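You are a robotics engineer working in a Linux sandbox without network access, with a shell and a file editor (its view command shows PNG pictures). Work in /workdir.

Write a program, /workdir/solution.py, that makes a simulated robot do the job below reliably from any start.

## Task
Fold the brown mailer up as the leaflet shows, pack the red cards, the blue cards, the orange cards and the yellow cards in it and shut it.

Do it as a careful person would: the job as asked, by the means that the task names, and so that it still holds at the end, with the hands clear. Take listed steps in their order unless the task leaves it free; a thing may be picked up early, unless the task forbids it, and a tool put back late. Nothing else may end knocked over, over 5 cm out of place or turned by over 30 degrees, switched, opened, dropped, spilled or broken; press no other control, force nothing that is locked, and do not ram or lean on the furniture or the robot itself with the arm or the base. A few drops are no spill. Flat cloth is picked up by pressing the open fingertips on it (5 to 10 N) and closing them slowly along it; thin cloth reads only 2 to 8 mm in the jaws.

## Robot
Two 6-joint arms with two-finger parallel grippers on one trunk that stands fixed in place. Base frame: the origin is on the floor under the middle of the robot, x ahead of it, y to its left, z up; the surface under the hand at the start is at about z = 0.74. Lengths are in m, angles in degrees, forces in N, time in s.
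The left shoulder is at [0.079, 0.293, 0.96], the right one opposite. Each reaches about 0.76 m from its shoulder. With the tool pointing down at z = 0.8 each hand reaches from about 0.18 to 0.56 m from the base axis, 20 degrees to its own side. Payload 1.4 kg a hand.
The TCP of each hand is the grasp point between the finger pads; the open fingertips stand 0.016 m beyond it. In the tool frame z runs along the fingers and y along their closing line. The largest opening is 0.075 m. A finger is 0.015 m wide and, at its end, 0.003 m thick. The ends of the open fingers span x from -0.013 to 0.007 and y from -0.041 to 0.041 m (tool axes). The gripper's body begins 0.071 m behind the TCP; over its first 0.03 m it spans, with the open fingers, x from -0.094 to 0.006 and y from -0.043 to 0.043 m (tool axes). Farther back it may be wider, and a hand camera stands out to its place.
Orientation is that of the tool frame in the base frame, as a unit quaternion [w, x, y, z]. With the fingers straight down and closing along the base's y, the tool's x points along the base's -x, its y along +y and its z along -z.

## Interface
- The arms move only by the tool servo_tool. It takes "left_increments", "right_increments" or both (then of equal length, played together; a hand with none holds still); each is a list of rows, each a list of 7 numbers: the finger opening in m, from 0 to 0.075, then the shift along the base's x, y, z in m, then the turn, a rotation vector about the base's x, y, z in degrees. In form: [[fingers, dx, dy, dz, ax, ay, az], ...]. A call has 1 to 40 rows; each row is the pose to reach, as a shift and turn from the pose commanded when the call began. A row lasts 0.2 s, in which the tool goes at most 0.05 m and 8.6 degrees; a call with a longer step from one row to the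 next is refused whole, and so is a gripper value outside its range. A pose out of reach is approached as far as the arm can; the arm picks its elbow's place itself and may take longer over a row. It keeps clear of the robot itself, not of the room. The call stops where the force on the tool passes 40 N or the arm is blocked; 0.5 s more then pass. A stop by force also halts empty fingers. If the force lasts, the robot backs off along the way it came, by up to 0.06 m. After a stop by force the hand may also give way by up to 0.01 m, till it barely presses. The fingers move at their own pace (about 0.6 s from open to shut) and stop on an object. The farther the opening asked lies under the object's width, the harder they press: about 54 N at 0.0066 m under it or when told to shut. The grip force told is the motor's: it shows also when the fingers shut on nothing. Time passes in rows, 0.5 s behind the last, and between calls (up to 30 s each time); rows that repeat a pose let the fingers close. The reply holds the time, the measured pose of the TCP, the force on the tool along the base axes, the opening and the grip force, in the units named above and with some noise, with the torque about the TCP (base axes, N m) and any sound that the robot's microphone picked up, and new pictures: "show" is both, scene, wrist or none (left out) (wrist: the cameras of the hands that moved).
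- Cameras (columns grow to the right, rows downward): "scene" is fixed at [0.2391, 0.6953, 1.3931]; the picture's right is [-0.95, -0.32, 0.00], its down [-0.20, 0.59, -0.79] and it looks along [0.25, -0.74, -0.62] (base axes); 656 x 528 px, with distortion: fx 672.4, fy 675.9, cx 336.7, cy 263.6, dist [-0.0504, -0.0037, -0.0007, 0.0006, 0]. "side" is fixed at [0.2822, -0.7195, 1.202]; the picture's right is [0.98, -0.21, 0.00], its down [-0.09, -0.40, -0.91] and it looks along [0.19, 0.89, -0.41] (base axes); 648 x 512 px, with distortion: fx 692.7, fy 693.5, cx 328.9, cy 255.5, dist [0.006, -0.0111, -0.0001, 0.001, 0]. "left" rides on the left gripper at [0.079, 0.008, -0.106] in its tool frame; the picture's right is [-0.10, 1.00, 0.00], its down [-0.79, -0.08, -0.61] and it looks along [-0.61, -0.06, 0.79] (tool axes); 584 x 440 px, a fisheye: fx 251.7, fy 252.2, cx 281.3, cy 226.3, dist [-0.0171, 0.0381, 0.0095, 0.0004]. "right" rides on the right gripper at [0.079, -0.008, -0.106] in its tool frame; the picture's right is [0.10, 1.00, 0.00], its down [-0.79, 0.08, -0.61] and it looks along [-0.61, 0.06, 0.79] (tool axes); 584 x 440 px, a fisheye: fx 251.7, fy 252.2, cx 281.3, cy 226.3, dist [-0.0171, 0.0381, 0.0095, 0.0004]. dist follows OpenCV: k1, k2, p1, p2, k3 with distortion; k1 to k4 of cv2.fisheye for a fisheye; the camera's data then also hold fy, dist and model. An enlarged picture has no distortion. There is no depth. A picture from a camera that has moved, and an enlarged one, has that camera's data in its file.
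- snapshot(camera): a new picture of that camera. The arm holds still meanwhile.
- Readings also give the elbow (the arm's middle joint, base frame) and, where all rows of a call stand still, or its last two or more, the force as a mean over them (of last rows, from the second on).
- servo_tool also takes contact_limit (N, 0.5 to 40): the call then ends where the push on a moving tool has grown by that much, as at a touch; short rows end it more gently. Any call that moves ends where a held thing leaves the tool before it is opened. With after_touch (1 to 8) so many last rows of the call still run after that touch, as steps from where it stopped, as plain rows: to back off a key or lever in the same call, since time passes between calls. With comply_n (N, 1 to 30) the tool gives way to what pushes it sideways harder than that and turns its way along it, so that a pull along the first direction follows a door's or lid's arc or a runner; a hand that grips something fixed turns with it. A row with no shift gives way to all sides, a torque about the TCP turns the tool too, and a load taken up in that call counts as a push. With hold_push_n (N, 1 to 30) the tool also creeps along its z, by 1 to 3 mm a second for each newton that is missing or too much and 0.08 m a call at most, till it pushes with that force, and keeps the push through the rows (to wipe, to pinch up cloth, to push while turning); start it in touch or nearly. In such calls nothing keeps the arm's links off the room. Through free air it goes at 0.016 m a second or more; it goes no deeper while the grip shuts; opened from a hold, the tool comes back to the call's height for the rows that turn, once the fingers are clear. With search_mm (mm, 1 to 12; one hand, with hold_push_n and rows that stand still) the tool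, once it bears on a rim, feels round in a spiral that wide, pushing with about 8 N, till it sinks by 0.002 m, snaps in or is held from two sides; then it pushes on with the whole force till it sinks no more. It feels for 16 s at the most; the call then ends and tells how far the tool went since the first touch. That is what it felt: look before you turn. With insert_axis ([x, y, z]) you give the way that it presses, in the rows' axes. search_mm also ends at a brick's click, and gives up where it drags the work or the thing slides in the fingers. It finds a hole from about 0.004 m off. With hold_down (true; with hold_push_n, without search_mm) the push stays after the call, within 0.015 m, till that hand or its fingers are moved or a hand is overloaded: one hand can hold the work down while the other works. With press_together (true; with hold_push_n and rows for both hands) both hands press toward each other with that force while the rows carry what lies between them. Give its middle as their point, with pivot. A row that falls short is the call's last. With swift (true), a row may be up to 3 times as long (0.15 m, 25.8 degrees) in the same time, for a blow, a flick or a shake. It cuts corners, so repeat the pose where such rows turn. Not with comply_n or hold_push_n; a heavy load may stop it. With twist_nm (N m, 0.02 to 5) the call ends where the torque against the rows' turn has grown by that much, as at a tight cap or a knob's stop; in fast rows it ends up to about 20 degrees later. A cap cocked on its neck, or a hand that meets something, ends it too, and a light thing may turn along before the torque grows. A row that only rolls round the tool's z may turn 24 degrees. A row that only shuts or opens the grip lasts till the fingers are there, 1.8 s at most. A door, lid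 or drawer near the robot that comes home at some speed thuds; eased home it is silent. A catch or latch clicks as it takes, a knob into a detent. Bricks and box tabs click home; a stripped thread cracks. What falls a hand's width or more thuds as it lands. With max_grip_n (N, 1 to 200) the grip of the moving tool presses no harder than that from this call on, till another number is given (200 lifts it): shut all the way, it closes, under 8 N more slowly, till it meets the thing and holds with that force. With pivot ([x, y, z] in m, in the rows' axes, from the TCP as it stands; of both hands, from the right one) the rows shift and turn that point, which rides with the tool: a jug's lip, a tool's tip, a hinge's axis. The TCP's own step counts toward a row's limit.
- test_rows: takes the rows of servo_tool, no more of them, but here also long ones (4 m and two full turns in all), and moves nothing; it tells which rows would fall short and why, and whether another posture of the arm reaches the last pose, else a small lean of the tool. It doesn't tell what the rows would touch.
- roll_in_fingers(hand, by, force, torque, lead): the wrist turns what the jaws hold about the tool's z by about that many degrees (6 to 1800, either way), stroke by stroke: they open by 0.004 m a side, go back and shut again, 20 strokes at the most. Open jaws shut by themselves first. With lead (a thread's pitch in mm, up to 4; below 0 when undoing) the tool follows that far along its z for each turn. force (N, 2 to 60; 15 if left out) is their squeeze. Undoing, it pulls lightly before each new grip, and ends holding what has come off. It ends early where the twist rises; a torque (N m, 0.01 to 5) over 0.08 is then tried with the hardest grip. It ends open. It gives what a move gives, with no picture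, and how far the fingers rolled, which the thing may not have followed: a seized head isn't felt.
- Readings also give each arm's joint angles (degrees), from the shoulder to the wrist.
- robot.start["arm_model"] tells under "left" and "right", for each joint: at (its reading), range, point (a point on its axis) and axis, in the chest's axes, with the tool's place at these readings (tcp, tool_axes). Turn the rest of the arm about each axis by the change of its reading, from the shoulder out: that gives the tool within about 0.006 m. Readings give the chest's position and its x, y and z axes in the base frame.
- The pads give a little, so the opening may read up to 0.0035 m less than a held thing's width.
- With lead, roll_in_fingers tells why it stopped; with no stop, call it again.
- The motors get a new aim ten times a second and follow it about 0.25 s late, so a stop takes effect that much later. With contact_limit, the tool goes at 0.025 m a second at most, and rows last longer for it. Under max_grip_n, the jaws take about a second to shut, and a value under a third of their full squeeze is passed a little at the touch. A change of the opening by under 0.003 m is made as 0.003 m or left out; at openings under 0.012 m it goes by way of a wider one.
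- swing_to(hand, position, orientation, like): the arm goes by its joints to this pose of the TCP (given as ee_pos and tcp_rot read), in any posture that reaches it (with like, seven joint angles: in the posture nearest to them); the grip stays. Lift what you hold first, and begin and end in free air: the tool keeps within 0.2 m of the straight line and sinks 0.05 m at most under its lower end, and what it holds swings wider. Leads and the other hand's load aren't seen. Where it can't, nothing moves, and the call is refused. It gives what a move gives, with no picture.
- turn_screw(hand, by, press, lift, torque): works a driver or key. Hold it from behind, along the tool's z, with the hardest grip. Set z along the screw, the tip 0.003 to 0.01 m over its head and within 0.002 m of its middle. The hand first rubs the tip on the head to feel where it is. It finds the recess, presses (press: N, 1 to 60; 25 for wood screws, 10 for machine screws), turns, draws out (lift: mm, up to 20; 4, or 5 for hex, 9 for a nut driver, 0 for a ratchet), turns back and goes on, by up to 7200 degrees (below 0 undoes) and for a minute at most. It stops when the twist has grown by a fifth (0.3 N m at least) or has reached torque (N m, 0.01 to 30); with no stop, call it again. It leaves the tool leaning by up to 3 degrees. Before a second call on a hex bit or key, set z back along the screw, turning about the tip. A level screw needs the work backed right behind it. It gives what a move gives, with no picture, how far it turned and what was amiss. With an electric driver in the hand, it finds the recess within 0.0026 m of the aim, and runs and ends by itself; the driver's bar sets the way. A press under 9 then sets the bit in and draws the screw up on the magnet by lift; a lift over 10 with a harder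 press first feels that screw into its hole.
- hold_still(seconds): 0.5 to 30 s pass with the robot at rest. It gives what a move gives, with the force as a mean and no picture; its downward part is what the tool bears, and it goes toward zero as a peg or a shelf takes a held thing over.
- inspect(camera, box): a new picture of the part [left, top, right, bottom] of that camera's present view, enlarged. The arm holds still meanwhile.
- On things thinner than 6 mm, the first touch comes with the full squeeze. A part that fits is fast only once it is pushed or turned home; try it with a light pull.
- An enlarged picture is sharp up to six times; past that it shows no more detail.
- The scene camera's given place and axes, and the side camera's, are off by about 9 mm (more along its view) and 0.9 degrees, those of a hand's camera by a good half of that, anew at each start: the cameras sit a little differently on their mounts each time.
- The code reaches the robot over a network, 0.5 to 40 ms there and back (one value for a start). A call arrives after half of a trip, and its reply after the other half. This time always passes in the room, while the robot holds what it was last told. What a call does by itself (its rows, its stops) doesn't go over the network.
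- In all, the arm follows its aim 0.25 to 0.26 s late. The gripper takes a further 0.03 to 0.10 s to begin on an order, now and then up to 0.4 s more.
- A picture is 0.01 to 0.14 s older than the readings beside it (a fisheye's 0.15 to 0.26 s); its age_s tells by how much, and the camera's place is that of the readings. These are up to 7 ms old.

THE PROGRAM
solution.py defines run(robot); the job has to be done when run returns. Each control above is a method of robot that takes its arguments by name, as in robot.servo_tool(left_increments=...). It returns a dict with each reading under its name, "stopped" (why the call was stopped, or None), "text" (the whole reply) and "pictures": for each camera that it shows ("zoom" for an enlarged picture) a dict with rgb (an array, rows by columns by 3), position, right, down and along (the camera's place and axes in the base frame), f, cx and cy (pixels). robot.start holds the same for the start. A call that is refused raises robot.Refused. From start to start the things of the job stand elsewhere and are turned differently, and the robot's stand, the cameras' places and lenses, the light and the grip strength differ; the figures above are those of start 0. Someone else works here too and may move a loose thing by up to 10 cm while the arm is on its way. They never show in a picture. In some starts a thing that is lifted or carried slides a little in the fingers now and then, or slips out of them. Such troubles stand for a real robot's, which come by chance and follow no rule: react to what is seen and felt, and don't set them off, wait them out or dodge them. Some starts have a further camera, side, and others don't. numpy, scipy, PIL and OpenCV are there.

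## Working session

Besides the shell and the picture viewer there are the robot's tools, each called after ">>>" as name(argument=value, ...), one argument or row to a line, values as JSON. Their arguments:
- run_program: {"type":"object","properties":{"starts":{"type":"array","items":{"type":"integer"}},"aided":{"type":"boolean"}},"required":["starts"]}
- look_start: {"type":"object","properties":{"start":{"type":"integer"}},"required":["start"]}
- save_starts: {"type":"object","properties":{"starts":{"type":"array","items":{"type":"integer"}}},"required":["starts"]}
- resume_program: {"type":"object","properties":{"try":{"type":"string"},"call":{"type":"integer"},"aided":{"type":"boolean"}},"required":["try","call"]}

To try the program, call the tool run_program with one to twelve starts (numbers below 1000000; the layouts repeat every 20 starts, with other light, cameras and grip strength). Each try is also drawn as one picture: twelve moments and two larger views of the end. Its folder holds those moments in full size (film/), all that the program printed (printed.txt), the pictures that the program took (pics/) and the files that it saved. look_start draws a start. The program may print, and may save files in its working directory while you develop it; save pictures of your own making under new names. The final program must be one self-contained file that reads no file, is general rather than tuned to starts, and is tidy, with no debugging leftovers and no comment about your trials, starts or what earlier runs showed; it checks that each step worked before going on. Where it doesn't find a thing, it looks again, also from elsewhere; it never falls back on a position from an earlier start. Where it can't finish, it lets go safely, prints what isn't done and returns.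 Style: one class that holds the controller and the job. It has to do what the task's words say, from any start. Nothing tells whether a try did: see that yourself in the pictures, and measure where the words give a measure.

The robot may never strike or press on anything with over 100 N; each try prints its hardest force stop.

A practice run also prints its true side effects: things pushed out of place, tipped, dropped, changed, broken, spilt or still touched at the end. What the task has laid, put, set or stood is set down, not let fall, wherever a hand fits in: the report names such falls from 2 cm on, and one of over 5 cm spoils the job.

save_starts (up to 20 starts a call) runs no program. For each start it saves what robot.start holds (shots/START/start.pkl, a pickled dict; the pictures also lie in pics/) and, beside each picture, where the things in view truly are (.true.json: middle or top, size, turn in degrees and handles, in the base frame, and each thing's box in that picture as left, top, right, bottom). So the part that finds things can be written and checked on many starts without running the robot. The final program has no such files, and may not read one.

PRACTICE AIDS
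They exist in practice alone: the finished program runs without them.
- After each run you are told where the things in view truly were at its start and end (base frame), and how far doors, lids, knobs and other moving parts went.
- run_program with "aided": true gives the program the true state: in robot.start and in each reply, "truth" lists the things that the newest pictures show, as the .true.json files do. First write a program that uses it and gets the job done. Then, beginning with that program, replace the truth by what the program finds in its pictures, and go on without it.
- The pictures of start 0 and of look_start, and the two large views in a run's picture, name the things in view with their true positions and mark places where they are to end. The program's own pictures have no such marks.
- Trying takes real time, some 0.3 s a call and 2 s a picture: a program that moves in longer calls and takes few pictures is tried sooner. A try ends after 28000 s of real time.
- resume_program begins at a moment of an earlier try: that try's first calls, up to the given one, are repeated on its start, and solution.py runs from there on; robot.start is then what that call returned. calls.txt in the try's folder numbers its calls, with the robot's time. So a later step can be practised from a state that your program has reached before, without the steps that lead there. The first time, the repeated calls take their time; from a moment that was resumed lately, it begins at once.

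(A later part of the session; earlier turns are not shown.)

>>> run_program(
  starts=[211,212,217,209,204,200,207,210,215,218,219,213],
)

```text
start 211: the program ran to its end; ended at 1462 s after 745 calls; force stops 0; side effects: none; picture: runs/113_start211/film.png
truly, at the start (base frame, m): brown mailer middle [0.397, 0.07, 0.741], turned -78.0 degrees; red cards middle [0.483, 0.324, 0.749], turned 120.0 degrees; brown mailer inside top [0.401, 0.071, 0.743], turned -78.0 degrees; blue cards middle [0.544, -0.142, 0.749], turned -18.0 degrees; orange cards middle [0.629, 0.314, 0.749], turned -76.0 degrees; yellow cards middle [0.688, -0.086, 0.749], turned 73.0 degrees; pink ticket roll middle [0.338, -0.333, 0.755], turned -65.0 degrees; pink ticket roll middle [0.41, -0.332, 0.755], turned -15.0 degrees; pink ticket roll middle [0.334, -0.26, 0.755], turned -90.0 degrees; pink ticket roll middle [0.472, -0.288, 0.755], turned 10.0 degrees; pink ticket roll middle [0.406, -0.258, 0.755], turned -40.0 degrees; peg stand middle [0.597, -0.29, 0.767], turned -90.0 degrees; brown mailer left inner wall middle [0.357, 0.253, 0.741], turned to 0.0 degrees (shut 90.0, open 0.0); brown mailer left wall top middle [0.363, 0.222, 0.741], turned to 0.0 degrees (shut 90.0, open 0.0); brown mailer right inner wall middle [0.437, -0.112, 0.741], turned to 0.0 degrees (shut 90.0, open 0.0); brown mailer left front ear middle [0.282, 0.166, 0.741], turned to -0.0 degrees (shut 90.0, open 0.0)
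truly, at the end (base frame, m): brown mailer middle [0.406, 0.075, 0.741], turned -113.0 degrees; red cards middle [0.448, 0.094, 0.752], turned -23.0 degrees; brown mailer inside top [0.41, 0.073, 0.743], turned -113.0 degrees; blue cards middle [0.421, 0.032, 0.752], turned -23.0 degrees; orange cards middle [0.392, 0.117, 0.752], turned 157.0 degrees; yellow cards middle [0.369, 0.052, 0.752], turned 158.0 degrees; brown mailer right wall top middle [0.371, -0.009, 0.799], turned to 91.8 degrees (shut 90.0, open 0.0); brown mailer left wall top middle [0.441, 0.158, 0.799], turned to 91.3 degrees (shut 90.0, open 0.0); brown mailer left front ear middle [0.408, 0.171, 0.77], turned to 89.6 degrees (shut 90.0, open 0.0); brown mailer right back ear middle [0.403, -0.022, 0.769], turned to 89.6 degrees (shut 90.0, open 0.0); brown mailer right outer wall middle [0.37, -0.012, 0.771], turned to 89.5 degrees (shut 90.0, open 0.0); brown mailer left lid wing middle [0.438, 0.15, 0.776], turned to 89.6 degrees (shut 90.0, open 0.0); brown mailer left outer wall middle [0.442, 0.161, 0.771], turned to 89.5 degrees (shut 90.0, open 0.0); brown mailer right lid wing middle [0.374, 0.0, 0.776], turned to 93.7 degrees (shut 90.0, open 0.0); brown mailer right inner wall middle [0.372, -0.005, 0.771], turned to 87.5 degrees (shut 90.0, open 0.0); brown mailer left inner wall middle [0.439, 0.154, 0.771], turned to 88.0 degrees (shut 90.0, open 0.0)
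truly, parts that move: brown mailer left inner wall turns from 90 (shut) to 0 (open) degrees: 0 at the start, -0.1 to 107 on the way, 88 at the end; brown mailer left wall top turns from 90 (shut) to 0 (open) degrees: 0 at the start, -0.5 to 98.1 on the way, 91.3 at the end; brown mailer right inner wall turns from 90 (shut) to 0 (open) degrees: 0 at the start, 0 to 110.1 on the way, 87.5 at the end; brown mailer left front ear turns from 90 (shut) to 0 (open) degrees: -0 at the start, -11.7 to 148.5 on the way, 89.6 at the end; brown mailer left outer wall turns from 90 (shut) to 0 (open) degrees: 0 at the start, -0.1 to 90.3 on the way, 89.5 at the end; brown mailer right front ear turns from 90 (shut) to 0 (open) degrees: -0 at the start, -11.7 to 154.3 on the way, 89.6 at the end; brown mailer left back ear turns from 90 (shut) to 0 (open) degrees: 0 at the start, -5.1 to 149.2 on the way, 89.6 at the end; brown mailer back wall turns from 90 (shut) to 0 (open) degrees: -0 at the start, -0.1 to 137.1 on the way, 90.9 at the end
END call 745 t 1462

start 212: the program ran to its end; ended at 1427 s after 776 calls; force stops 0; side effects: none; picture: runs/113_start212/film.png
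truly, at the start (base frame, m): brown mailer middle [0.414, 0.023, 0.741], turned -80.0 degrees; red cards middle [0.701, 0.286, 0.749], turned -153.0 degrees; brown mailer inside top [0.418, 0.024, 0.743], turned -80.0 degrees; blue cards middle [0.578, -0.15, 0.749], turned -139.0 degrees; orange cards middle [0.571, 0.296, 0.749], turned 47.0 degrees; yellow cards middle [0.674, -0.137, 0.749], turned 44.0 degrees; brown mailer left wall top middle [0.388, 0.176, 0.741], turned to 0.0 degrees (shut 90.0, open 0.0); brown mailer left inner wall middle [0.383, 0.207, 0.741], turned to 0.0 degrees (shut 90.0, open 0.0); brown mailer left outer wall middle [0.394, 0.144, 0.741], turned to 0.0 degrees (shut 90.0, open 0.0); brown mailer left front ear middle [0.304, 0.125, 0.741], turned to -0.0 degrees (shut 90.0, open 0.0); brown mailer left back ear middle [0.485, 0.156, 0.741], turned to 0.0 degrees (shut 90.0, open 0.0); pink ticket roll middle [0.338, -0.333, 0.755], turned -65.0 degrees; brown mailer front wall middle [0.323, 0.008, 0.741], turned to 0.0 degrees (shut 90.0, open 0.0); pink ticket roll middle [0.41, -0.332, 0.755], turned -15.0 degrees; pink ticket roll middle [0.334, -0.26, 0.755], turned -90.0 degrees; brown mailer back wall middle [0.506, 0.039, 0.741], turned to -0.0 degrees (shut 90.0, open 0.0)
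truly, at the end (base frame, m): brown mailer middle [0.413, 0.084, 0.741], turned -86.0 degrees; red cards middle [0.439, 0.122, 0.752], turned -175.0 degrees; brown mailer inside top [0.417, 0.085, 0.743], turned -86.0 degrees; blue cards middle [0.453, 0.051, 0.752], turned 4.0 degrees; orange cards middle [0.408, 0.2, 0.775], turned 6.0 degrees; yellow cards middle [0.674, -0.137, 0.749], turned 44.0 degrees; brown mailer right wall top middle [0.42, -0.006, 0.799], turned to 91.9 degrees (shut 90.0, open 0.0); brown mailer left wall top middle [0.406, 0.174, 0.799], turned to 93.8 degrees (shut 90.0, open 0.0); brown mailer right front ear middle [0.384, -0.008, 0.77], turned to 89.6 degrees (shut 90.0, open 0.0); brown mailer right outer wall middle [0.42, -0.009, 0.771], turned to 89.5 degrees (shut 90.0, open 0.0); brown mailer left front ear middle [0.37, 0.171, 0.77], turned to 89.6 degrees (shut 90.0, open 0.0); brown mailer left outer wall middle [0.406, 0.178, 0.771], turned to 89.5 degrees (shut 90.0, open 0.0); brown mailer right inner wall middle [0.42, -0.002, 0.771], turned to 87.4 degrees (shut 90.0, open 0.0); brown mailer left inner wall middle [0.406, 0.17, 0.771], turned to 85.5 degrees (shut 90.0, open 0.0); brown mailer left back ear middle [0.442, 0.177, 0.77], turned to 89.6 degrees (shut 90.0, open 0.0); brown mailer right back ear middle [0.456, -0.003, 0.77], turned to 89.6 degrees (shut 90.0, open 0.0)
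truly, parts that move: brown mailer left wall top turns from 90 (shut) to 0 (open) degrees: 0 at the start, 0 to 98.2 on the way, 93.8 at the end; brown mailer left inner wall turns from 90 (shut) to 0 (open) degrees: 0 at the start, -0.1 to 104.2 on the way, 85.5 at the end; brown mailer left outer wall turns from 90 (shut) to 0 (open) degrees: 0 at the start, -0.1 to 89.9 on the way, 89.5 at the end; brown mailer left front ear turns from 90 (shut) to 0 (open) degrees: -0 at the start, -14 to 153.5 on the way, 89.6 at the end; brown mailer left back ear turns from 90 (shut) to 0 (open) degrees: 0 at the start, -5.6 to 146.6 on the way, 89.6 at the end; brown mailer front wall turns from 90 (shut) to 0 (open) degrees: 0 at the start, 0 to 141.4 on the way, 89.3 at the end; brown mailer back wall turns from 90 (shut) to 0 (open) degrees: -0 at the start, -0 to 137.4 on the way, 89.2 at the end; brown mailer right front ear turns from 90 (shut) to 0 (open) degrees: -0 at the start, -14 to 154.1 on the way, 89.6 at the end
SETBACK 776 j.pack_all() the orange cards are not in the mailer
END call 776 t 1427

start 217: the program ran to its end; ended at 1540 s after 760 calls; force stops 0; side effects: none; picture: runs/113_start217/film.png
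truly, at the start (base frame, m): brown mailer middle [0.419, 0.044, 0.741], turned -65.0 degrees; red cards middle [0.534, 0.315, 0.749], turned -97.0 degrees; brown mailer inside top [0.422, 0.046, 0.743], turned -65.0 degrees; blue cards middle [0.6, -0.123, 0.749], turned -173.0 degrees; orange cards middle [0.699, 0.31, 0.749], turned 88.0 degrees; yellow cards middle [0.72, -0.112, 0.749], turned 175.0 degrees; pink ticket roll middle [0.338, -0.333, 0.755], turned -65.0 degrees; pink ticket roll middle [0.41, -0.332, 0.755], turned -15.0 degrees; pink ticket roll middle [0.334, -0.26, 0.755], turned -90.0 degrees; pink ticket roll middle [0.472, -0.288, 0.755], turned 10.0 degrees; pink ticket roll middle [0.406, -0.258, 0.755], turned -40.0 degrees; peg stand middle [0.597, -0.29, 0.767], turned -90.0 degrees; brown mailer left inner wall middle [0.341, 0.214, 0.741], turned to 0.0 degrees (shut 90.0, open 0.0); brown mailer left wall top middle [0.354, 0.185, 0.741], turned to 0.0 degrees (shut 90.0, open 0.0); brown mailer left outer wall middle [0.367, 0.155, 0.741], turned to 0.0 degrees (shut 90.0, open 0.0); brown mailer left back ear middle [0.452, 0.19, 0.741], turned to 0.0 degrees (shut 90.0, open 0.0)
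truly, at the end (base frame, m): brown mailer middle [0.387, 0.075, 0.741], turned -112.0 degrees; red cards middle [0.431, 0.096, 0.752], turned 157.0 degrees; brown mailer inside top [0.391, 0.074, 0.743], turned -112.0 degrees; blue cards middle [0.404, 0.027, 0.752], turned 158.0 degrees; orange cards middle [0.376, 0.116, 0.752], turned -23.0 degrees; yellow cards middle [0.353, 0.052, 0.752], turned 158.0 degrees; brown mailer left wall top middle [0.421, 0.159, 0.799], turned to 91.4 degrees (shut 90.0, open 0.0); brown mailer right wall top middle [0.353, -0.008, 0.799], turned to 93.4 degrees (shut 90.0, open 0.0); brown mailer left front ear middle [0.388, 0.172, 0.77], turned to 89.8 degrees (shut 90.0, open 0.0); brown mailer right back ear middle [0.385, -0.021, 0.769], turned to 89.6 degrees (shut 90.0, open 0.0); brown mailer left lid wing middle [0.418, 0.152, 0.776], turned to 89.6 degrees (shut 90.0, open 0.0); brown mailer left outer wall middle [0.423, 0.162, 0.771], turned to 89.5 degrees (shut 90.0, open 0.0); brown mailer right outer wall middle [0.352, -0.011, 0.771], turned to 89.5 degrees (shut 90.0, open 0.0); brown mailer left inner wall middle [0.42, 0.155, 0.771], turned to 87.9 degrees (shut 90.0, open 0.0); brown mailer right lid wing middle [0.356, 0.001, 0.776], turned to 94.1 degrees (shut 90.0, open 0.0); brown mailer right inner wall middle [0.354, -0.005, 0.771], turned to 85.8 degrees (shut 90.0, open 0.0)
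truly, parts that move: brown mailer left inner wall turns from 90 (shut) to 0 (open) degrees: 0 at the start, 0 to 108.5 on the way, 87.9 at the end; brown mailer left wall top turns from 90 (shut) to 0 (open) degrees: 0 at the start, 0 to 98.1 on the way, 91.4 at the end; brown mailer left outer wall turns from 90 (shut) to 0 (open) degrees: 0 at the start, -0.1 to 90.4 on the way, 89.5 at the end; brown mailer left back ear turns from 90 (shut) to 0 (open) degrees: 0 at the start, -5.9 to 153 on the way, 89.6 at the end; brown mailer right front ear turns from 90 (shut) to 0 (open) degrees: -0 at the start, -21.9 to 156.5 on the way, 89.6 at the end; brown mailer left front ear turns from 90 (shut) to 0 (open) degrees: -0 at the start, -21.9 to 167.4 on the way, 89.8 at the end; brown mailer left lid wing turns from 90 (shut) to 0 (open) degrees: 0 at the start, 0 to 157.3 on the way, 89.6 at the end; brown mailer back wall turns from 90 (shut) to 0 (open) degrees: -0 at the start, -0.1 to 137.5 on the way, 91 at the end
END call 760 t 1540

start 209: the program ran to its end; ended at 1456 s after 730 calls; force stops 1, the hardest at 40 N; side effects: none; picture: runs/113_start209/film.png
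truly, at the start (base frame, m): brown mailer middle [0.263, -0.031, 0.741], turned -76.0 degrees; red cards middle [0.623, 0.177, 0.749], turned -34.0 degrees; brown mailer inside top [0.267, -0.03, 0.743], turned -76.0 degrees; blue cards middle [0.399, -0.23, 0.749], turned 0.0 degrees; orange cards middle [0.44, 0.196, 0.749], turned -88.0 degrees; yellow cards middle [0.471, -0.219, 0.749], turned -176.0 degrees; brown mailer right inner wall middle [0.309, -0.212, 0.741], turned to 0.0 degrees (shut 90.0, open 0.0); brown mailer right wall top middle [0.301, -0.181, 0.741], turned to 0.0 degrees (shut 90.0, open 0.0); brown mailer right outer wall middle [0.293, -0.15, 0.741], turned to 0.0 degrees (shut 90.0, open 0.0); brown mailer right back ear middle [0.381, -0.124, 0.741], turned to 0.0 degrees (shut 90.0, open 0.0); brown mailer right front ear middle [0.203, -0.168, 0.741], turned to -0.0 degrees (shut 90.0, open 0.0); brown mailer right lid wing middle [0.469, -0.086, 0.741], turned to 0.0 degrees (shut 90.0, open 0.0); pink ticket roll middle [0.256, -0.358, 0.755], turned -40.0 degrees; brown mailer back wall middle [0.354, -0.008, 0.741], turned to -0.0 degrees (shut 90.0, open 0.0); pink ticket roll middle [0.322, -0.388, 0.755], turned 10.0 degrees; brown mailer front wall middle [0.174, -0.054, 0.741], turned to 0.0 degrees (shut 90.0, open 0.0)
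truly, at the end (base frame, m): brown mailer middle [0.391, 0.033, 0.741], turned -113.0 degrees; red cards middle [0.434, 0.053, 0.752], turned 157.0 degrees; brown mailer inside top [0.394, 0.032, 0.743], turned -113.0 degrees; blue cards middle [0.409, -0.01, 0.752], turned -22.0 degrees; orange cards middle [0.379, 0.079, 0.752], turned 157.0 degrees; yellow cards middle [0.353, 0.009, 0.752], turned 158.0 degrees; brown mailer right wall top middle [0.356, -0.05, 0.799], turned to 93.5 degrees (shut 90.0, open 0.0); brown mailer left wall top middle [0.426, 0.116, 0.799], turned to 91.2 degrees (shut 90.0, open 0.0); brown mailer right back ear middle [0.388, -0.063, 0.769], turned to 89.6 degrees (shut 90.0, open 0.0); brown mailer right outer wall middle [0.354, -0.053, 0.771], turned to 89.5 degrees (shut 90.0, open 0.0); brown mailer right lid wing middle [0.36, -0.04, 0.776], turned to 96.7 degrees (shut 90.0, open 0.0); brown mailer right inner wall middle [0.357, -0.046, 0.771], turned to 85.8 degrees (shut 90.0, open 0.0); brown mailer left outer wall middle [0.427, 0.119, 0.771], turned to 89.5 degrees (shut 90.0, open 0.0); brown mailer left lid wing middle [0.423, 0.109, 0.776], turned to 89.7 degrees (shut 90.0, open 0.0); brown mailer right front ear middle [0.323, -0.036, 0.77], turned to 89.6 degrees (shut 90.0, open 0.0); brown mailer left inner wall middle [0.424, 0.113, 0.771], turned to 88.1 degrees (shut 90.0, open 0.0)
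truly, parts that move: brown mailer right inner wall turns from 90 (shut) to 0 (open) degrees: 0 at the start, -0.1 to 109.9 on the way, 85.8 at the end; brown mailer right wall top turns from 90 (shut) to 0 (open) degrees: 0 at the start, 0 to 96.9 on the way, 93.5 at the end; brown mailer right outer wall turns from 90 (shut) to 0 (open) degrees: 0 at the start, -0.1 to 90 on the way, 89.5 at the end; brown mailer right back ear turns from 90 (shut) to 0 (open) degrees: 0 at the start, -8.7 to 152.1 on the way, 89.6 at the end; brown mailer right front ear turns from 90 (shut) to 0 (open) degrees: -0 at the start, -22.7 to 158 on the way, 89.6 at the end; brown mailer right lid wing turns from 90 (shut) to 0 (open) degrees: 0 at the start, 0 to 163.2 on the way, 96.7 at the end; brown mailer back wall turns from 90 (shut) to 0 (open) degrees: -0 at the start, -0.1 to 138.9 on the way, 90.7 at the end; brown mailer front wall turns from 90 (shut) to 0 (open) degrees: 0 at the start, 0 to 144.3 on the way, 89.5 at the end
END call 730 t 1456

start 204: the program ran to its end; ended at 574 s after 293 calls; force stops 0; side effects: none; picture: runs/113_start204/film.png
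truly, at the start (base frame, m): brown mailer middle [0.323, -0.071, 0.741], turned -75.0 degrees; red cards middle [0.392, 0.205, 0.749], turned 151.0 degrees; brown mailer inside top [0.326, -0.07, 0.743], turned -75.0 degrees; blue cards middle [0.552, -0.226, 0.749], turned -160.0 degrees; orange cards middle [0.581, 0.177, 0.749], turned 144.0 degrees; yellow cards middle [0.477, -0.23, 0.749], turned 0.0 degrees; brown mailer right outer wall middle [0.354, -0.189, 0.741], turned to 0.0 degrees (shut 90.0, open 0.0); brown mailer right wall top middle [0.363, -0.22, 0.741], turned to 0.0 degrees (shut 90.0, open 0.0); brown mailer right back ear middle [0.442, -0.161, 0.741], turned to 0.0 degrees (shut 90.0, open 0.0); brown mailer right inner wall middle [0.371, -0.251, 0.741], turned to 0.0 degrees (shut 90.0, open 0.0); brown mailer right front ear middle [0.265, -0.209, 0.741], turned to -0.0 degrees (shut 90.0, open 0.0); brown mailer back wall middle [0.413, -0.047, 0.741], turned to -0.0 degrees (shut 90.0, open 0.0); brown mailer front wall middle [0.233, -0.095, 0.741], turned to 0.0 degrees (shut 90.0, open 0.0); brown mailer right lid wing middle [0.529, -0.122, 0.741], turned to 0.0 degrees (shut 90.0, open 0.0); brown mailer lid middle [0.501, -0.023, 0.741], turned to -0.0 degrees (shut 90.0, open 0.0); pink ticket roll middle [0.256, -0.358, 0.755], turned -40.0 degrees
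truly, at the end (base frame, m): brown mailer middle [0.292, 0.017, 0.742], turned -88.0 degrees; red cards middle [0.519, 0.228, 0.749], turned 178.0 degrees; brown mailer inside top [0.296, 0.017, 0.743], turned -88.0 degrees; blue cards middle [0.552, -0.226, 0.749], turned -160.0 degrees; orange cards middle [0.581, 0.177, 0.749], turned 144.0 degrees; yellow cards middle [0.469, -0.262, 0.749], turned -92.0 degrees; brown mailer left inner wall middle [0.286, 0.204, 0.742], turned to 0.1 degrees (shut 90.0, open 0.0); brown mailer left wall top middle [0.287, 0.172, 0.742], turned to 0.1 degrees (shut 90.0, open 0.0); brown mailer right inner wall middle [0.299, -0.169, 0.742], turned to -0.0 degrees (shut 90.0, open 0.0); brown mailer right wall top middle [0.297, -0.138, 0.742], turned to 0.2 degrees (shut 90.0, open 0.0); brown mailer left outer wall middle [0.288, 0.14, 0.742], turned to 0.3 degrees (shut 90.0, open 0.0); brown mailer right outer wall middle [0.296, -0.105, 0.742], turned to 0.1 degrees (shut 90.0, open 0.0); brown mailer right front ear middle [0.205, -0.104, 0.742], turned to 0.9 degrees (shut 90.0, open 0.0); brown mailer left back ear middle [0.38, 0.139, 0.742], turned to 0.4 degrees (shut 90.0, open 0.0); brown mailer left front ear middle [0.197, 0.133, 0.742], turned to 0.3 degrees (shut 90.0, open 0.0); brown mailer right back ear middle [0.388, -0.098, 0.742], turned to 0.2 degrees (shut 90.0, open 0.0)
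truly, parts that move: brown mailer right outer wall turns from 90 (shut) to 0 (open) degrees: 0 at the start, 0 to 0.1 on the way, 0.1 at the end; brown mailer right wall top turns from 90 (shut) to 0 (open) degrees: 0 at the start, 0 to 0.3 on the way, 0.2 at the end; brown mailer right back ear turns from 90 (shut) to 0 (open) degrees: 0 at the start, 0 to 0.2 on the way, 0.2 at the end; brown mailer right inner wall turns from 90 (shut) to 0 (open) degrees: 0 at the start, 0 to 0 on the way, -0 at the end; brown mailer right front ear turns from 90 (shut) to 0 (open) degrees: -0 at the start, -0 to 1 on the way, 0.9 at the end; brown mailer back wall turns from 90 (shut) to 0 (open) degrees: -0 at the start, -0.1 to 1.2 on the way, -0 at the end; brown mailer front wall turns from 90 (shut) to 0 (open) degrees: 0 at the start, 0 to 0 on the way, 0 at the end; brown mailer right lid wing turns from 90 (shut) to 0 (open) degrees: 0 at the start, 0 to 0.1 on the way, 0.1 at the end
SETBACK 293 j.crease_lid() a crease does not stay folded
END call 293 t 574

start 200: the program ran to its end; ended at 1478 s after 761 calls; force stops 0; side effects: none; picture: runs/113_start200/film.png
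truly, at the start (base frame, m): brown mailer middle [0.287, -0.014, 0.741], turned -67.0 degrees; red cards middle [0.474, 0.251, 0.749], turned -137.0 degrees; brown mailer inside top [0.291, -0.013, 0.743], turned -67.0 degrees; blue cards middle [0.505, -0.171, 0.749], turned 118.0 degrees; orange cards middle [0.603, 0.17, 0.749], turned -82.0 degrees; yellow cards middle [0.604, -0.085, 0.749], turned 10.0 degrees; brown mailer left back ear middle [0.325, 0.131, 0.741], turned to 0.0 degrees (shut 90.0, open 0.0); brown mailer left lid wing middle [0.418, 0.154, 0.741], turned to 0.0 degrees (shut 90.0, open 0.0); pink ticket roll middle [0.238, -0.383, 0.755], turned -65.0 degrees; pink ticket roll middle [0.31, -0.382, 0.755], turned -15.0 degrees; brown mailer left outer wall middle [0.239, 0.099, 0.741], turned to 0.0 degrees (shut 90.0, open 0.0); brown mailer left wall top middle [0.227, 0.128, 0.741], turned to 0.0 degrees (shut 90.0, open 0.0); brown mailer back wall middle [0.373, 0.022, 0.741], turned to -0.0 degrees (shut 90.0, open 0.0); brown mailer lid middle [0.457, 0.058, 0.741], turned to -0.0 degrees (shut 90.0, open 0.0); brown mailer left inner wall middle [0.214, 0.158, 0.741], turned to 0.0 degrees (shut 90.0, open 0.0); pink ticket roll middle [0.234, -0.31, 0.755], turned -90.0 degrees
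truly, at the end (base frame, m): brown mailer middle [0.397, 0.038, 0.741], turned -112.0 degrees; red cards middle [0.44, 0.06, 0.752], turned 158.0 degrees; brown mailer inside top [0.401, 0.037, 0.743], turned -112.0 degrees; blue cards middle [0.417, -0.006, 0.752], turned 160.0 degrees; orange cards middle [0.387, 0.082, 0.752], turned 158.0 degrees; yellow cards middle [0.365, 0.012, 0.752], turned -21.0 degrees; brown mailer right wall top middle [0.364, -0.045, 0.799], turned to 93.5 degrees (shut 90.0, open 0.0); brown mailer left wall top middle [0.431, 0.122, 0.799], turned to 91.0 degrees (shut 90.0, open 0.0); brown mailer right back ear middle [0.396, -0.058, 0.769], turned to 89.6 degrees (shut 90.0, open 0.0); brown mailer right outer wall middle [0.363, -0.048, 0.771], turned to 89.5 degrees (shut 90.0, open 0.0); brown mailer right lid wing middle [0.367, -0.036, 0.776], turned to 93.5 degrees (shut 90.0, open 0.0); brown mailer right inner wall middle [0.365, -0.042, 0.771], turned to 85.8 degrees (shut 90.0, open 0.0); brown mailer right front ear middle [0.331, -0.032, 0.77], turned to 89.6 degrees (shut 90.0, open 0.0); brown mailer left outer wall middle [0.432, 0.125, 0.771], turned to 89.5 degrees (shut 90.0, open 0.0); brown mailer left lid wing middle [0.428, 0.115, 0.776], turned to 89.9 degrees (shut 90.0, open 0.0); brown mailer left inner wall middle [0.43, 0.119, 0.771], turned to 88.3 degrees (shut 90.0, open 0.0)
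truly, parts that move: brown mailer left back ear turns from 90 (shut) to 0 (open) degrees: 0 at the start, -8.1 to 150.2 on the way, 89.6 at the end; brown mailer left lid wing turns from 90 (shut) to 0 (open) degrees: 0 at the start, 0 to 157.8 on the way, 89.9 at the end; brown mailer left outer wall turns from 90 (shut) to 0 (open) degrees: 0 at the start, -0.1 to 90.4 on the way, 89.5 at the end; brown mailer left wall top turns from 90 (shut) to 0 (open) degrees: 0 at the start, 0 to 98.3 on the way, 91 at the end; brown mailer back wall turns from 90 (shut) to 0 (open) degrees: -0 at the start, -0 to 138.6 on the way, 90.8 at the end; brown mailer lid turns from 90 (shut) to 0 (open) degrees: -0 at the start, -126.2 to 91.4 on the way, 91.3 at the end; brown mailer left inner wall turns from 90 (shut) to 0 (open) degrees: 0 at the start, 0 to 109.4 on the way, 88.3 at the end; brown mailer right inner wall turns from 90 (shut) to 0 (open) degrees: 0 at the start, 0 to 109.2 on the way, 85.8 at the end
END call 761 t 1478

start 207: the program ran to its end; ended at 1390 s after 704 calls; force stops 0; side effects: none; picture: runs/113_start207/film.png
truly, at the start (base frame, m): brown mailer middle [0.251, -0.001, 0.741], turned -96.0 degrees; red cards middle [0.397, 0.191, 0.749], turned 131.0 degrees; brown mailer inside top [0.255, -0.002, 0.743], turned -96.0 degrees; blue cards middle [0.539, -0.239, 0.749], turned 11.0 degrees; orange cards middle [0.536, 0.184, 0.749], turned -150.0 degrees; yellow cards middle [0.403, -0.216, 0.749], turned -94.0 degrees; brown mailer left outer wall middle [0.263, 0.12, 0.741], turned to 0.0 degrees (shut 90.0, open 0.0); brown mailer left wall top middle [0.266, 0.153, 0.741], turned to 0.0 degrees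 (shut 90.0, open 0.0); brown mailer left back ear middle [0.354, 0.107, 0.741], turned to 0.0 degrees (shut 90.0, open 0.0); brown mailer right back ear middle [0.331, -0.128, 0.741], turned to 0.0 degrees (shut 90.0, open 0.0); brown mailer left inner wall middle [0.269, 0.184, 0.741], turned to 0.0 degrees (shut 90.0, open 0.0); brown mailer right lid wing middle [0.426, -0.123, 0.741], turned to 0.0 degrees (shut 90.0, open 0.0); brown mailer right wall top middle [0.236, -0.156, 0.741], turned to 0.0 degrees (shut 90.0, open 0.0); brown mailer right inner wall middle [0.233, -0.187, 0.741], turned to 0.0 degrees (shut 90.0, open 0.0); brown mailer right outer wall middle [0.239, -0.123, 0.741], turned to 0.0 degrees (shut 90.0, open 0.0); brown mailer left front ear middle [0.171, 0.125, 0.741], turned to -0.0 degrees (shut 90.0, open 0.0)
truly, at the end (base frame, m): brown mailer middle [0.399, -0.011, 0.741], turned -109.0 degrees; red cards middle [0.442, 0.015, 0.752], turned -20.0 degrees; brown mailer inside top [0.403, -0.013, 0.743], turned -109.0 degrees; blue cards middle [0.417, -0.058, 0.752], turned -19.0 degrees; orange cards middle [0.387, 0.035, 0.752], turned 161.0 degrees; yellow cards middle [0.361, -0.036, 0.752], turned -19.0 degrees; brown mailer right wall top middle [0.369, -0.097, 0.799], turned to 93.5 degrees (shut 90.0, open 0.0); brown mailer left wall top middle [0.429, 0.074, 0.799], turned to 91.9 degrees (shut 90.0, open 0.0); brown mailer left front ear middle [0.395, 0.085, 0.77], turned to 89.6 degrees (shut 90.0, open 0.0); brown mailer right back ear middle [0.402, -0.108, 0.769], turned to 89.6 degrees (shut 90.0, open 0.0); brown mailer right outer wall middle [0.368, -0.1, 0.771], turned to 89.5 degrees (shut 90.0, open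 0.0); brown mailer right lid wing middle [0.371, -0.089, 0.776], turned to 88.9 degrees (shut 90.0, open 0.0); brown mailer right inner wall middle [0.37, -0.093, 0.771], turned to 85.8 degrees (shut 90.0, open 0.0); brown mailer left outer wall middle [0.43, 0.077, 0.771], turned to 89.5 degrees (shut 90.0, open 0.0); brown mailer left lid wing middle [0.426, 0.066, 0.776], turned to 89.8 degrees (shut 90.0, open 0.0); brown mailer left inner wall middle [0.427, 0.07, 0.771], turned to 87.4 degrees (shut 90.0, open 0.0)
truly, parts that move: brown mailer left outer wall turns from 90 (shut) to 0 (open) degrees: 0 at the start, -0.1 to 90.4 on the way, 89.5 at the end; brown mailer left wall top turns from 90 (shut) to 0 (open) degrees: 0 at the start, 0 to 96.4 on the way, 91.9 at the end; brown mailer left back ear turns from 90 (shut) to 0 (open) degrees: 0 at the start, -6.6 to 148.8 on the way, 89.6 at the end; brown mailer right back ear turns from 90 (shut) to 0 (open) degrees: 0 at the start, -6.6 to 151 on the way, 89.6 at the end; brown mailer left inner wall turns from 90 (shut) to 0 (open) degrees: 0 at the start, 0 to 101.1 on the way, 87.4 at the end; brown mailer right lid wing turns from 90 (shut) to 0 (open) degrees: 0 at the start, 0 to 147.9 on the way, 88.9 at the end; brown mailer right wall top turns from 90 (shut) to 0 (open) degrees: 0 at the start, 0 to 96.6 on the way, 93.5 at the end; brown mailer right inner wall turns from 90 (shut) to 0 (open) degrees: 0 at the start, -0.1 to 110.2 on the way, 85.8 at the end
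END call 704 t 1390

start 210: the program ran to its end; ended at 1510 s after 763 calls; force stops 0; side effects: none; picture: runs/113_start210/film.png
truly, at the start (base frame, m): brown mailer middle [0.265, 0.075, 0.741], turned -88.0 degrees; red cards middle [0.388, 0.308, 0.749], turned -22.0 degrees; brown mailer inside top [0.269, 0.075, 0.743], turned -88.0 degrees; blue cards middle [0.381, -0.148, 0.749], turned -12.0 degrees; orange cards middle [0.5, 0.298, 0.749], turned 40.0 degrees; yellow cards middle [0.553, -0.079, 0.749], turned -168.0 degrees; pink ticket roll middle [0.26, -0.332, 0.755], turned -15.0 degrees; pink ticket roll middle [0.322, -0.288, 0.755], turned 10.0 degrees; pink ticket roll middle [0.188, -0.333, 0.755], turned -65.0 degrees; pink ticket roll middle [0.256, -0.258, 0.755], turned -40.0 degrees; pink ticket roll middle [0.184, -0.26, 0.755], turned -90.0 degrees; peg stand middle [0.447, -0.29, 0.767], turned -90.0 degrees; brown mailer left inner wall middle [0.259, 0.261, 0.741], turned to 0.0 degrees (shut 90.0, open 0.0); brown mailer left wall top middle [0.26, 0.229, 0.741], turned to 0.0 degrees (shut 90.0, open 0.0); brown mailer right inner wall middle [0.272, -0.112, 0.741], turned to 0.0 degrees (shut 90.0, open 0.0); brown mailer left outer wall middle [0.261, 0.197, 0.741], turned to 0.0 degrees (shut 90.0, open 0.0)
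truly, at the end (base frame, m): brown mailer middle [0.395, 0.075, 0.741], turned -113.0 degrees; red cards middle [0.438, 0.093, 0.752], turned 158.0 degrees; brown mailer inside top [0.399, 0.073, 0.743], turned -113.0 degrees; blue cards middle [0.412, 0.026, 0.752], turned -22.0 degrees; orange cards middle [0.384, 0.12, 0.752], turned -21.0 degrees; yellow cards middle [0.358, 0.051, 0.752], turned -22.0 degrees; brown mailer right wall top middle [0.36, -0.008, 0.799], turned to 93.5 degrees (shut 90.0, open 0.0); brown mailer left wall top middle [0.43, 0.158, 0.799], turned to 93.2 degrees (shut 90.0, open 0.0); brown mailer right back ear middle [0.393, -0.022, 0.769], turned to 89.6 degrees (shut 90.0, open 0.0); brown mailer right outer wall middle [0.359, -0.012, 0.771], turned to 89.5 degrees (shut 90.0, open 0.0); brown mailer right lid wing middle [0.364, 0.001, 0.776], turned to 95.2 degrees (shut 90.0, open 0.0); brown mailer right inner wall middle [0.362, -0.005, 0.771], turned to 85.8 degrees (shut 90.0, open 0.0); brown mailer left lid wing middle [0.426, 0.151, 0.776], turned to 89.5 degrees (shut 90.0, open 0.0); brown mailer left outer wall middle [0.431, 0.161, 0.771], turned to 89.5 degrees (shut 90.0, open 0.0); brown mailer left inner wall middle [0.428, 0.155, 0.771], turned to 86.1 degrees (shut 90.0, open 0.0); brown mailer left back ear middle [0.462, 0.145, 0.769], turned to 89.6 degrees (shut 90.0, open 0.0)
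truly, parts that move: brown mailer left inner wall turns from 90 (shut) to 0 (open) degrees: 0 at the start, 0 to 99.7 on the way, 86.1 at the end; brown mailer left wall top turns from 90 (shut) to 0 (open) degrees: 0 at the start, 0 to 97.3 on the way, 93.2 at the end; brown mailer right inner wall turns from 90 (shut) to 0 (open) degrees: 0 at the start, 0 to 110.2 on the way, 85.8 at the end; brown mailer left outer wall turns from 90 (shut) to 0 (open) degrees: 0 at the start, -0.1 to 90.4 on the way, 89.5 at the end; brown mailer left back ear turns from 90 (shut) to 0 (open) degrees: 0 at the start, -5.4 to 148.9 on the way, 89.6 at the end; brown mailer left lid wing turns from 90 (shut) to 0 (open) degrees: 0 at the start, 0 to 156 on the way, 89.5 at the end; brown mailer lid turns from 90 (shut) to 0 (open) degrees: -0 at the start, -124.8 to 91.2 on the way, 91.2 at the end; brown mailer back wall turns from 90 (shut) to 0 (open) degrees: -0 at the start, -0.1 to 137.3 on the way, 90.9 at the end
END call 763 t 1509

start 215: the program ran to its end; ended at 1403 s after 694 calls; force stops 0; side effects: none; picture: runs/113_start215/film.png
truly, at the start (base frame, m): brown mailer middle [0.242, 0.133, 0.741], turned -92.0 degrees; red cards middle [0.399, 0.29, 0.749], turned 0.0 degrees; brown mailer inside top [0.246, 0.133, 0.743], turned -92.0 degrees; blue cards middle [0.432, -0.103, 0.749], turned 28.0 degrees; orange cards middle [0.512, 0.303, 0.749], turned 155.0 degrees; yellow cards middle [0.576, -0.145, 0.749], turned -7.0 degrees; pink ticket roll middle [0.26, -0.332, 0.755], turned -15.0 degrees; pink ticket roll middle [0.322, -0.288, 0.755], turned 10.0 degrees; pink ticket roll middle [0.188, -0.333, 0.755], turned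 -65.0 degrees; brown mailer left outer wall middle [0.247, 0.256, 0.741], turned to 0.0 degrees (shut 90.0, open 0.0); pink ticket roll middle [0.256, -0.258, 0.755], turned -40.0 degrees; brown mailer left wall top middle [0.248, 0.288, 0.741], turned to 0.0 degrees (shut 90.0, open 0.0); brown mailer left back ear middle [0.338, 0.248, 0.741], turned to 0.0 degrees (shut 90.0, open 0.0); brown mailer left inner wall middle [0.249, 0.32, 0.741], turned to 0.0 degrees (shut 90.0, open 0.0); pink ticket roll middle [0.184, -0.26, 0.755], turned -90.0 degrees; peg stand middle [0.447, -0.29, 0.767], turned -90.0 degrees
truly, at the end (base frame, m): brown mailer middle [0.389, 0.079, 0.741], turned -111.0 degrees; red cards middle [0.431, 0.099, 0.752], turned -21.0 degrees; brown mailer inside top [0.392, 0.077, 0.743], turned -111.0 degrees; blue cards middle [0.405, 0.033, 0.752], turned -21.0 degrees; orange cards middle [0.375, 0.123, 0.752], turned -21.0 degrees; yellow cards middle [0.352, 0.053, 0.752], turned -21.0 degrees; brown mailer right wall top middle [0.356, -0.005, 0.799], turned to 93.5 degrees (shut 90.0, open 0.0); brown mailer left wall top middle [0.421, 0.163, 0.799], turned to 94.3 degrees (shut 90.0, open 0.0); brown mailer left front ear middle [0.387, 0.176, 0.77], turned to 89.6 degrees (shut 90.0, open 0.0); brown mailer right back ear middle [0.389, -0.018, 0.769], turned to 89.6 degrees (shut 90.0, open 0.0); brown mailer right outer wall middle [0.355, -0.008, 0.771], turned to 89.5 degrees (shut 90.0, open 0.0); brown mailer left lid wing middle [0.418, 0.156, 0.776], turned to 89.9 degrees (shut 90.0, open 0.0); brown mailer left outer wall middle [0.422, 0.166, 0.771], turned to 89.5 degrees (shut 90.0, open 0.0); brown mailer left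 inner wall middle [0.42, 0.16, 0.77], turned to 85.0 degrees (shut 90.0, open 0.0); brown mailer right lid wing middle [0.36, 0.005, 0.776], turned to 97.3 degrees (shut 90.0, open 0.0); brown mailer right inner wall middle [0.358, -0.002, 0.771], turned to 85.8 degrees (shut 90.0, open 0.0)
truly, parts that move: brown mailer left outer wall turns from 90 (shut) to 0 (open) degrees: 0 at the start, -0.1 to 90.4 on the way, 89.5 at the end; brown mailer left wall top turns from 90 (shut) to 0 (open) degrees: 0 at the start, 0 to 98.1 on the way, 94.3 at the end; brown mailer left back ear turns from 90 (shut) to 0 (open) degrees: 0 at the start, -8.1 to 148.7 on the way, 89.6 at the end; brown mailer left inner wall turns from 90 (shut) to 0 (open) degrees: 0 at the start, 0 to 98.6 on the way, 85 at the end; brown mailer left lid wing turns from 90 (shut) to 0 (open) degrees: 0 at the start, 0 to 165.8 on the way, 89.9 at the end; brown mailer back wall turns from 90 (shut) to 0 (open) degrees: -0 at the start, -0.1 to 138.6 on the way, 91.1 at the end; brown mailer lid turns from 90 (shut) to 0 (open) degrees: -0 at the start, -125.7 to 91.1 on the way, 91 at the end; brown mailer tuck flap turns from 90 (shut) to 0 (open) degrees: -0 at the start, -0 to 131.1 on the way, 88.6 at the end
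END call 694 t 1403

start 218: the program ran to its end; ended at 1496 s after 747 calls; force stops 0; side effects: none; picture: runs/113_start218/film.png
truly, at the start (base frame, m): brown mailer middle [0.359, -0.143, 0.741], turned -91.0 degrees; red cards middle [0.512, 0.086, 0.749], turned 16.0 degrees; brown mailer inside top [0.363, -0.143, 0.743], turned -91.0 degrees; blue cards middle [0.488, -0.334, 0.749], turned -45.0 degrees; orange cards middle [0.655, 0.003, 0.749], turned 72.0 degrees; yellow cards middle [0.632, -0.323, 0.749], turned 176.0 degrees; brown mailer right wall top middle [0.358, -0.298, 0.741], turned to 0.0 degrees (shut 90.0, open 0.0); brown mailer right inner wall middle [0.357, -0.33, 0.741], turned to 0.0 degrees (shut 90.0, open 0.0); brown mailer right outer wall middle [0.358, -0.266, 0.741], turned to 0.0 degrees (shut 90.0, open 0.0); brown mailer right front ear middle [0.266, -0.261, 0.741], turned to -0.0 degrees (shut 90.0, open 0.0); pink ticket roll middle [0.356, -0.458, 0.755], turned -40.0 degrees; pink ticket roll middle [0.284, -0.46, 0.755], turned -90.0 degrees; brown mailer right back ear middle [0.45, -0.263, 0.741], turned to 0.0 degrees (shut 90.0, open 0.0); brown mailer front wall middle [0.266, -0.142, 0.741], turned to 0.0 degrees (shut 90.0, open 0.0); pink ticket roll middle [0.422, -0.488, 0.755], turned 10.0 degrees; pink ticket roll middle [0.288, -0.533, 0.755], turned -65.0 degrees
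truly, at the end (base frame, m): brown mailer middle [0.408, -0.047, 0.741], turned -111.0 degrees; red cards middle [0.449, -0.025, 0.752], turned -20.0 degrees; brown mailer inside top [0.412, -0.049, 0.743], turned -111.0 degrees; blue cards middle [0.429, -0.092, 0.752], turned -19.0 degrees; orange cards middle [0.394, -0.005, 0.752], turned -20.0 degrees; yellow cards middle [0.373, -0.07, 0.752], turned 160.0 degrees; brown mailer right wall top middle [0.376, -0.132, 0.799], turned to 93.0 degrees (shut 90.0, open 0.0); brown mailer left wall top middle [0.44, 0.037, 0.799], turned to 92.2 degrees (shut 90.0, open 0.0); brown mailer right back ear middle [0.409, -0.144, 0.769], turned to 89.6 degrees (shut 90.0, open 0.0); brown mailer left front ear middle [0.406, 0.049, 0.77], turned to 89.6 degrees (shut 90.0, open 0.0); brown mailer right outer wall middle [0.375, -0.135, 0.771], turned to 89.5 degrees (shut 90.0, open 0.0); brown mailer right lid wing middle [0.38, -0.123, 0.776], turned to 93.9 degrees (shut 90.0, open 0.0); brown mailer right inner wall middle [0.377, -0.128, 0.771], turned to 86.3 degrees (shut 90.0, open 0.0); brown mailer left outer wall middle [0.441, 0.04, 0.771], turned to 89.5 degrees (shut 90.0, open 0.0); brown mailer left lid wing middle [0.437, 0.029, 0.776], turned to 89.6 degrees (shut 90.0, open 0.0); brown mailer left inner wall middle [0.438, 0.033, 0.771], turned to 87.1 degrees (shut 90.0, open 0.0)
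truly, parts that move: brown mailer right wall top turns from 90 (shut) to 0 (open) degrees: 0 at the start, 0 to 97.7 on the way, 93 at the end; brown mailer right inner wall turns from 90 (shut) to 0 (open) degrees: 0 at the start, -0.1 to 109.3 on the way, 86.3 at the end; brown mailer right outer wall turns from 90 (shut) to 0 (open) degrees: 0 at the start, -0.1 to 90 on the way, 89.5 at the end; brown mailer right front ear turns from 90 (shut) to 0 (open) degrees: -0 at the start, -12.6 to 153.4 on the way, 89.6 at the end; brown mailer right back ear turns from 90 (shut) to 0 (open) degrees: 0 at the start, -3.6 to 154 on the way, 89.6 at the end; brown mailer front wall turns from 90 (shut) to 0 (open) degrees: 0 at the start, 0 to 140.7 on the way, 89.4 at the end; brown mailer left inner wall turns from 90 (shut) to 0 (open) degrees: 0 at the start, -0.1 to 101.5 on the way, 87.1 at the end; brown mailer left wall top turns from 90 (shut) to 0 (open) degrees: 0 at the start, -0.2 to 98.1 on the way, 92.2 at the end
END call 747 t 1496

start 219: the program ran to its end; ended at 1444 s after 717 calls; force stops 0; side effects: none; picture: runs/113_start219/film.png
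truly, at the start (base frame, m): brown mailer middle [0.326, 0.06, 0.741], turned -113.0 degrees; red cards middle [0.569, 0.189, 0.749], turned -108.0 degrees; brown mailer inside top [0.33, 0.059, 0.743], turned -113.0 degrees; blue cards middle [0.342, -0.214, 0.749], turned -77.0 degrees; orange cards middle [0.704, 0.225, 0.749], turned -75.0 degrees; yellow cards middle [0.568, -0.185, 0.749], turned -153.0 degrees; brown mailer right back ear middle [0.364, -0.085, 0.741], turned to 0.0 degrees (shut 90.0, open 0.0); brown mailer right wall top middle [0.265, -0.082, 0.741], turned to 0.0 degrees (shut 90.0, open 0.0); brown mailer right inner wall middle [0.252, -0.111, 0.741], turned to 0.0 degrees (shut 90.0, open 0.0); brown mailer right outer wall middle [0.278, -0.052, 0.741], turned to 0.0 degrees (shut 90.0, open 0.0); brown mailer right lid wing middle [0.456, -0.109, 0.741], turned to 0.0 degrees (shut 90.0, open 0.0); brown mailer right front ear middle [0.195, -0.012, 0.741], turned to -0.0 degrees (shut 90.0, open 0.0); brown mailer back wall middle [0.412, 0.023, 0.741], turned to -0.0 degrees (shut 90.0, open 0.0); pink ticket roll middle [0.306, -0.308, 0.755], turned -40.0 degrees; brown mailer lid middle [0.496, -0.013, 0.741], turned to -0.0 degrees (shut 90.0, open 0.0); pink ticket roll middle [0.234, -0.31, 0.755], turned -90.0 degrees
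truly, at the end (base frame, m): brown mailer middle [0.404, 0.043, 0.742], turned -111.0 degrees; red cards middle [0.448, 0.065, 0.752], turned 159.0 degrees; brown mailer inside top [0.408, 0.042, 0.743], turned -111.0 degrees; blue cards middle [0.423, 0.001, 0.752], turned -21.0 degrees; orange cards middle [0.392, 0.083, 0.752], turned 159.0 degrees; yellow cards middle [0.365, 0.018, 0.752], turned -21.0 degrees; brown mailer right wall top middle [0.371, -0.041, 0.799], turned to 93.5 degrees (shut 90.0, open 0.0); brown mailer left wall top middle [0.437, 0.127, 0.799], turned to 94.9 degrees (shut 90.0, open 0.0); brown mailer left front ear middle [0.403, 0.14, 0.77], turned to 89.6 degrees (shut 90.0, open 0.0); brown mailer right back ear middle [0.404, -0.054, 0.769], turned to 89.6 degrees (shut 90.0, open 0.0); brown mailer right outer wall middle [0.37, -0.044, 0.771], turned to 89.5 degrees (shut 90.0, open 0.0); brown mailer right lid wing middle [0.374, -0.032, 0.776], turned to 93.4 degrees (shut 90.0, open 0.0); brown mailer right inner wall middle [0.372, -0.037, 0.771], turned to 85.8 degrees (shut 90.0, open 0.0); brown mailer left outer wall middle [0.438, 0.13, 0.771], turned to 89.6 degrees (shut 90.0, open 0.0); brown mailer left lid wing middle [0.433, 0.118, 0.776], turned to 94.0 degrees (shut 90.0, open 0.0); brown mailer left inner wall middle [0.435, 0.124, 0.77], turned to 85.4 degrees (shut 90.0, open 0.0)
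truly, parts that move: brown mailer right back ear turns from 90 (shut) to 0 (open) degrees: 0 at the start, -6.7 to 152 on the way, 89.6 at the end; brown mailer right wall top turns from 90 (shut) to 0 (open) degrees: 0 at the start, 0 to 97.4 on the way, 93.5 at the end; brown mailer right inner wall turns from 90 (shut) to 0 (open) degrees: 0 at the start, -0.1 to 110 on the way, 85.8 at the end; brown mailer right outer wall turns from 90 (shut) to 0 (open) degrees: 0 at the start, -0.1 to 90 on the way, 89.5 at the end; brown mailer right lid wing turns from 90 (shut) to 0 (open) degrees: 0 at the start, 0 to 156.8 on the way, 93.4 at the end; brown mailer right front ear turns from 90 (shut) to 0 (open) degrees: -0 at the start, -19.4 to 154.3 on the way, 89.6 at the end; brown mailer back wall turns from 90 (shut) to 0 (open) degrees: -0 at the start, -0.1 to 138 on the way, 90.6 at the end; brown mailer lid turns from 90 (shut) to 0 (open) degrees: -0 at the start, -125.3 to 91.5 on the way, 91.4 at the end
END call 717 t 1444

start 213: the program ran to its end; ended at 1424 s after 701 calls; force stops 0; side effects: none; picture: runs/113_start213/film.png
truly, at the start (base frame, m): brown mailer middle [0.257, 0.038, 0.741], turned -88.0 degrees; red cards middle [0.448, 0.262, 0.749], turned 26.0 degrees; brown mailer inside top [0.261, 0.039, 0.743], turned -88.0 degrees; blue cards middle [0.54, -0.14, 0.749], turned -15.0 degrees; orange cards middle [0.552, 0.206, 0.749], turned 173.0 degrees; yellow cards middle [0.422, -0.175, 0.749], turned 21.0 degrees; brown mailer left back ear middle [0.344, 0.16, 0.741], turned to 0.0 degrees (shut 90.0, open 0.0); brown mailer right wall top middle [0.263, -0.116, 0.741], turned to 0.0 degrees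 (shut 90.0, open 0.0); brown mailer right inner wall middle [0.265, -0.148, 0.741], turned to 0.0 degrees (shut 90.0, open 0.0); brown mailer right outer wall middle [0.262, -0.084, 0.741], turned to 0.0 degrees (shut 90.0, open 0.0); brown mailer right back ear middle [0.354, -0.076, 0.741], turned to 0.0 degrees (shut 90.0, open 0.0); brown mailer left wall top middle [0.251, 0.193, 0.741], turned to 0.0 degrees (shut 90.0, open 0.0); brown mailer left inner wall middle [0.25, 0.225, 0.741], turned to 0.0 degrees (shut 90.0, open 0.0); brown mailer left outer wall middle [0.252, 0.161, 0.741], turned to 0.0 degrees (shut 90.0, open 0.0); brown mailer left lid wing middle [0.439, 0.149, 0.741], turned to 0.0 degrees (shut 90.0, open 0.0); brown mailer right front ear middle [0.17, -0.084, 0.741], turned to -0.0 degrees (shut 90.0, open 0.0)
truly, at the end (base frame, m): brown mailer middle [0.403, 0.04, 0.741], turned -112.0 degrees; red cards middle [0.447, 0.062, 0.752], turned -22.0 degrees; brown mailer inside top [0.406, 0.039, 0.743], turned -112.0 degrees; blue cards middle [0.422, -0.002, 0.752], turned -20.0 degrees; orange cards middle [0.39, 0.083, 0.752], turned 159.0 degrees; yellow cards middle [0.366, 0.017, 0.752], turned -21.0 degrees; brown mailer right wall top middle [0.369, -0.043, 0.799], turned to 93.4 degrees (shut 90.0, open 0.0); brown mailer left wall top middle [0.436, 0.124, 0.799], turned to 92.6 degrees (shut 90.0, open 0.0); brown mailer right back ear middle [0.402, -0.056, 0.769], turned to 89.6 degrees (shut 90.0, open 0.0); brown mailer left front ear middle [0.403, 0.137, 0.77], turned to 89.6 degrees (shut 90.0, open 0.0); brown mailer right outer wall middle [0.368, -0.046, 0.771], turned to 89.5 degrees (shut 90.0, open 0.0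); brown mailer right lid wing middle [0.373, -0.033, 0.776], turned to 96.8 degrees (shut 90.0, open 0.0); brown mailer right inner wall middle [0.371, -0.04, 0.771], turned to 85.9 degrees (shut 90.0, open 0.0); brown mailer left outer wall middle [0.437, 0.127, 0.771], turned to 89.5 degrees (shut 90.0, open 0.0); brown mailer left lid wing middle [0.432, 0.117, 0.776], turned to 89.8 degrees (shut 90.0, open 0.0); brown mailer right front ear middle [0.336, -0.03, 0.77], turned to 89.6 degrees (shut 90.0, open 0.0)
truly, parts that move: brown mailer left back ear turns from 90 (shut) to 0 (open) degrees: 0 at the start, -6.6 to 152.9 on the way, 89.6 at the end; brown mailer right wall top turns from 90 (shut) to 0 (open) degrees: 0 at the start, -0.6 to 97.8 on the way, 93.4 at the end; brown mailer right inner wall turns from 90 (shut) to 0 (open) degrees: 0 at the start, 0 to 109.6 on the way, 85.9 at the end; brown mailer right outer wall turns from 90 (shut) to 0 (open) degrees: 0 at the start, -0.1 to 90 on the way, 89.5 at the end; brown mailer right back ear turns from 90 (shut) to 0 (open) degrees: 0 at the start, -6.6 to 150.1 on the way, 89.6 at the end; brown mailer left wall top turns from 90 (shut) to 0 (open) degrees: 0 at the start, 0 to 98.5 on the way, 92.6 at the end; brown mailer left inner wall turns from 90 (shut) to 0 (open) degrees: 0 at the start, -0.1 to 99.3 on the way, 86.7 at the end; brown mailer left outer wall turns from 90 (shut) to 0 (open) degrees: 0 at the start, -0.1 to 90.4 on the way, 89.5 at the end
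END call 701 t 1424
```

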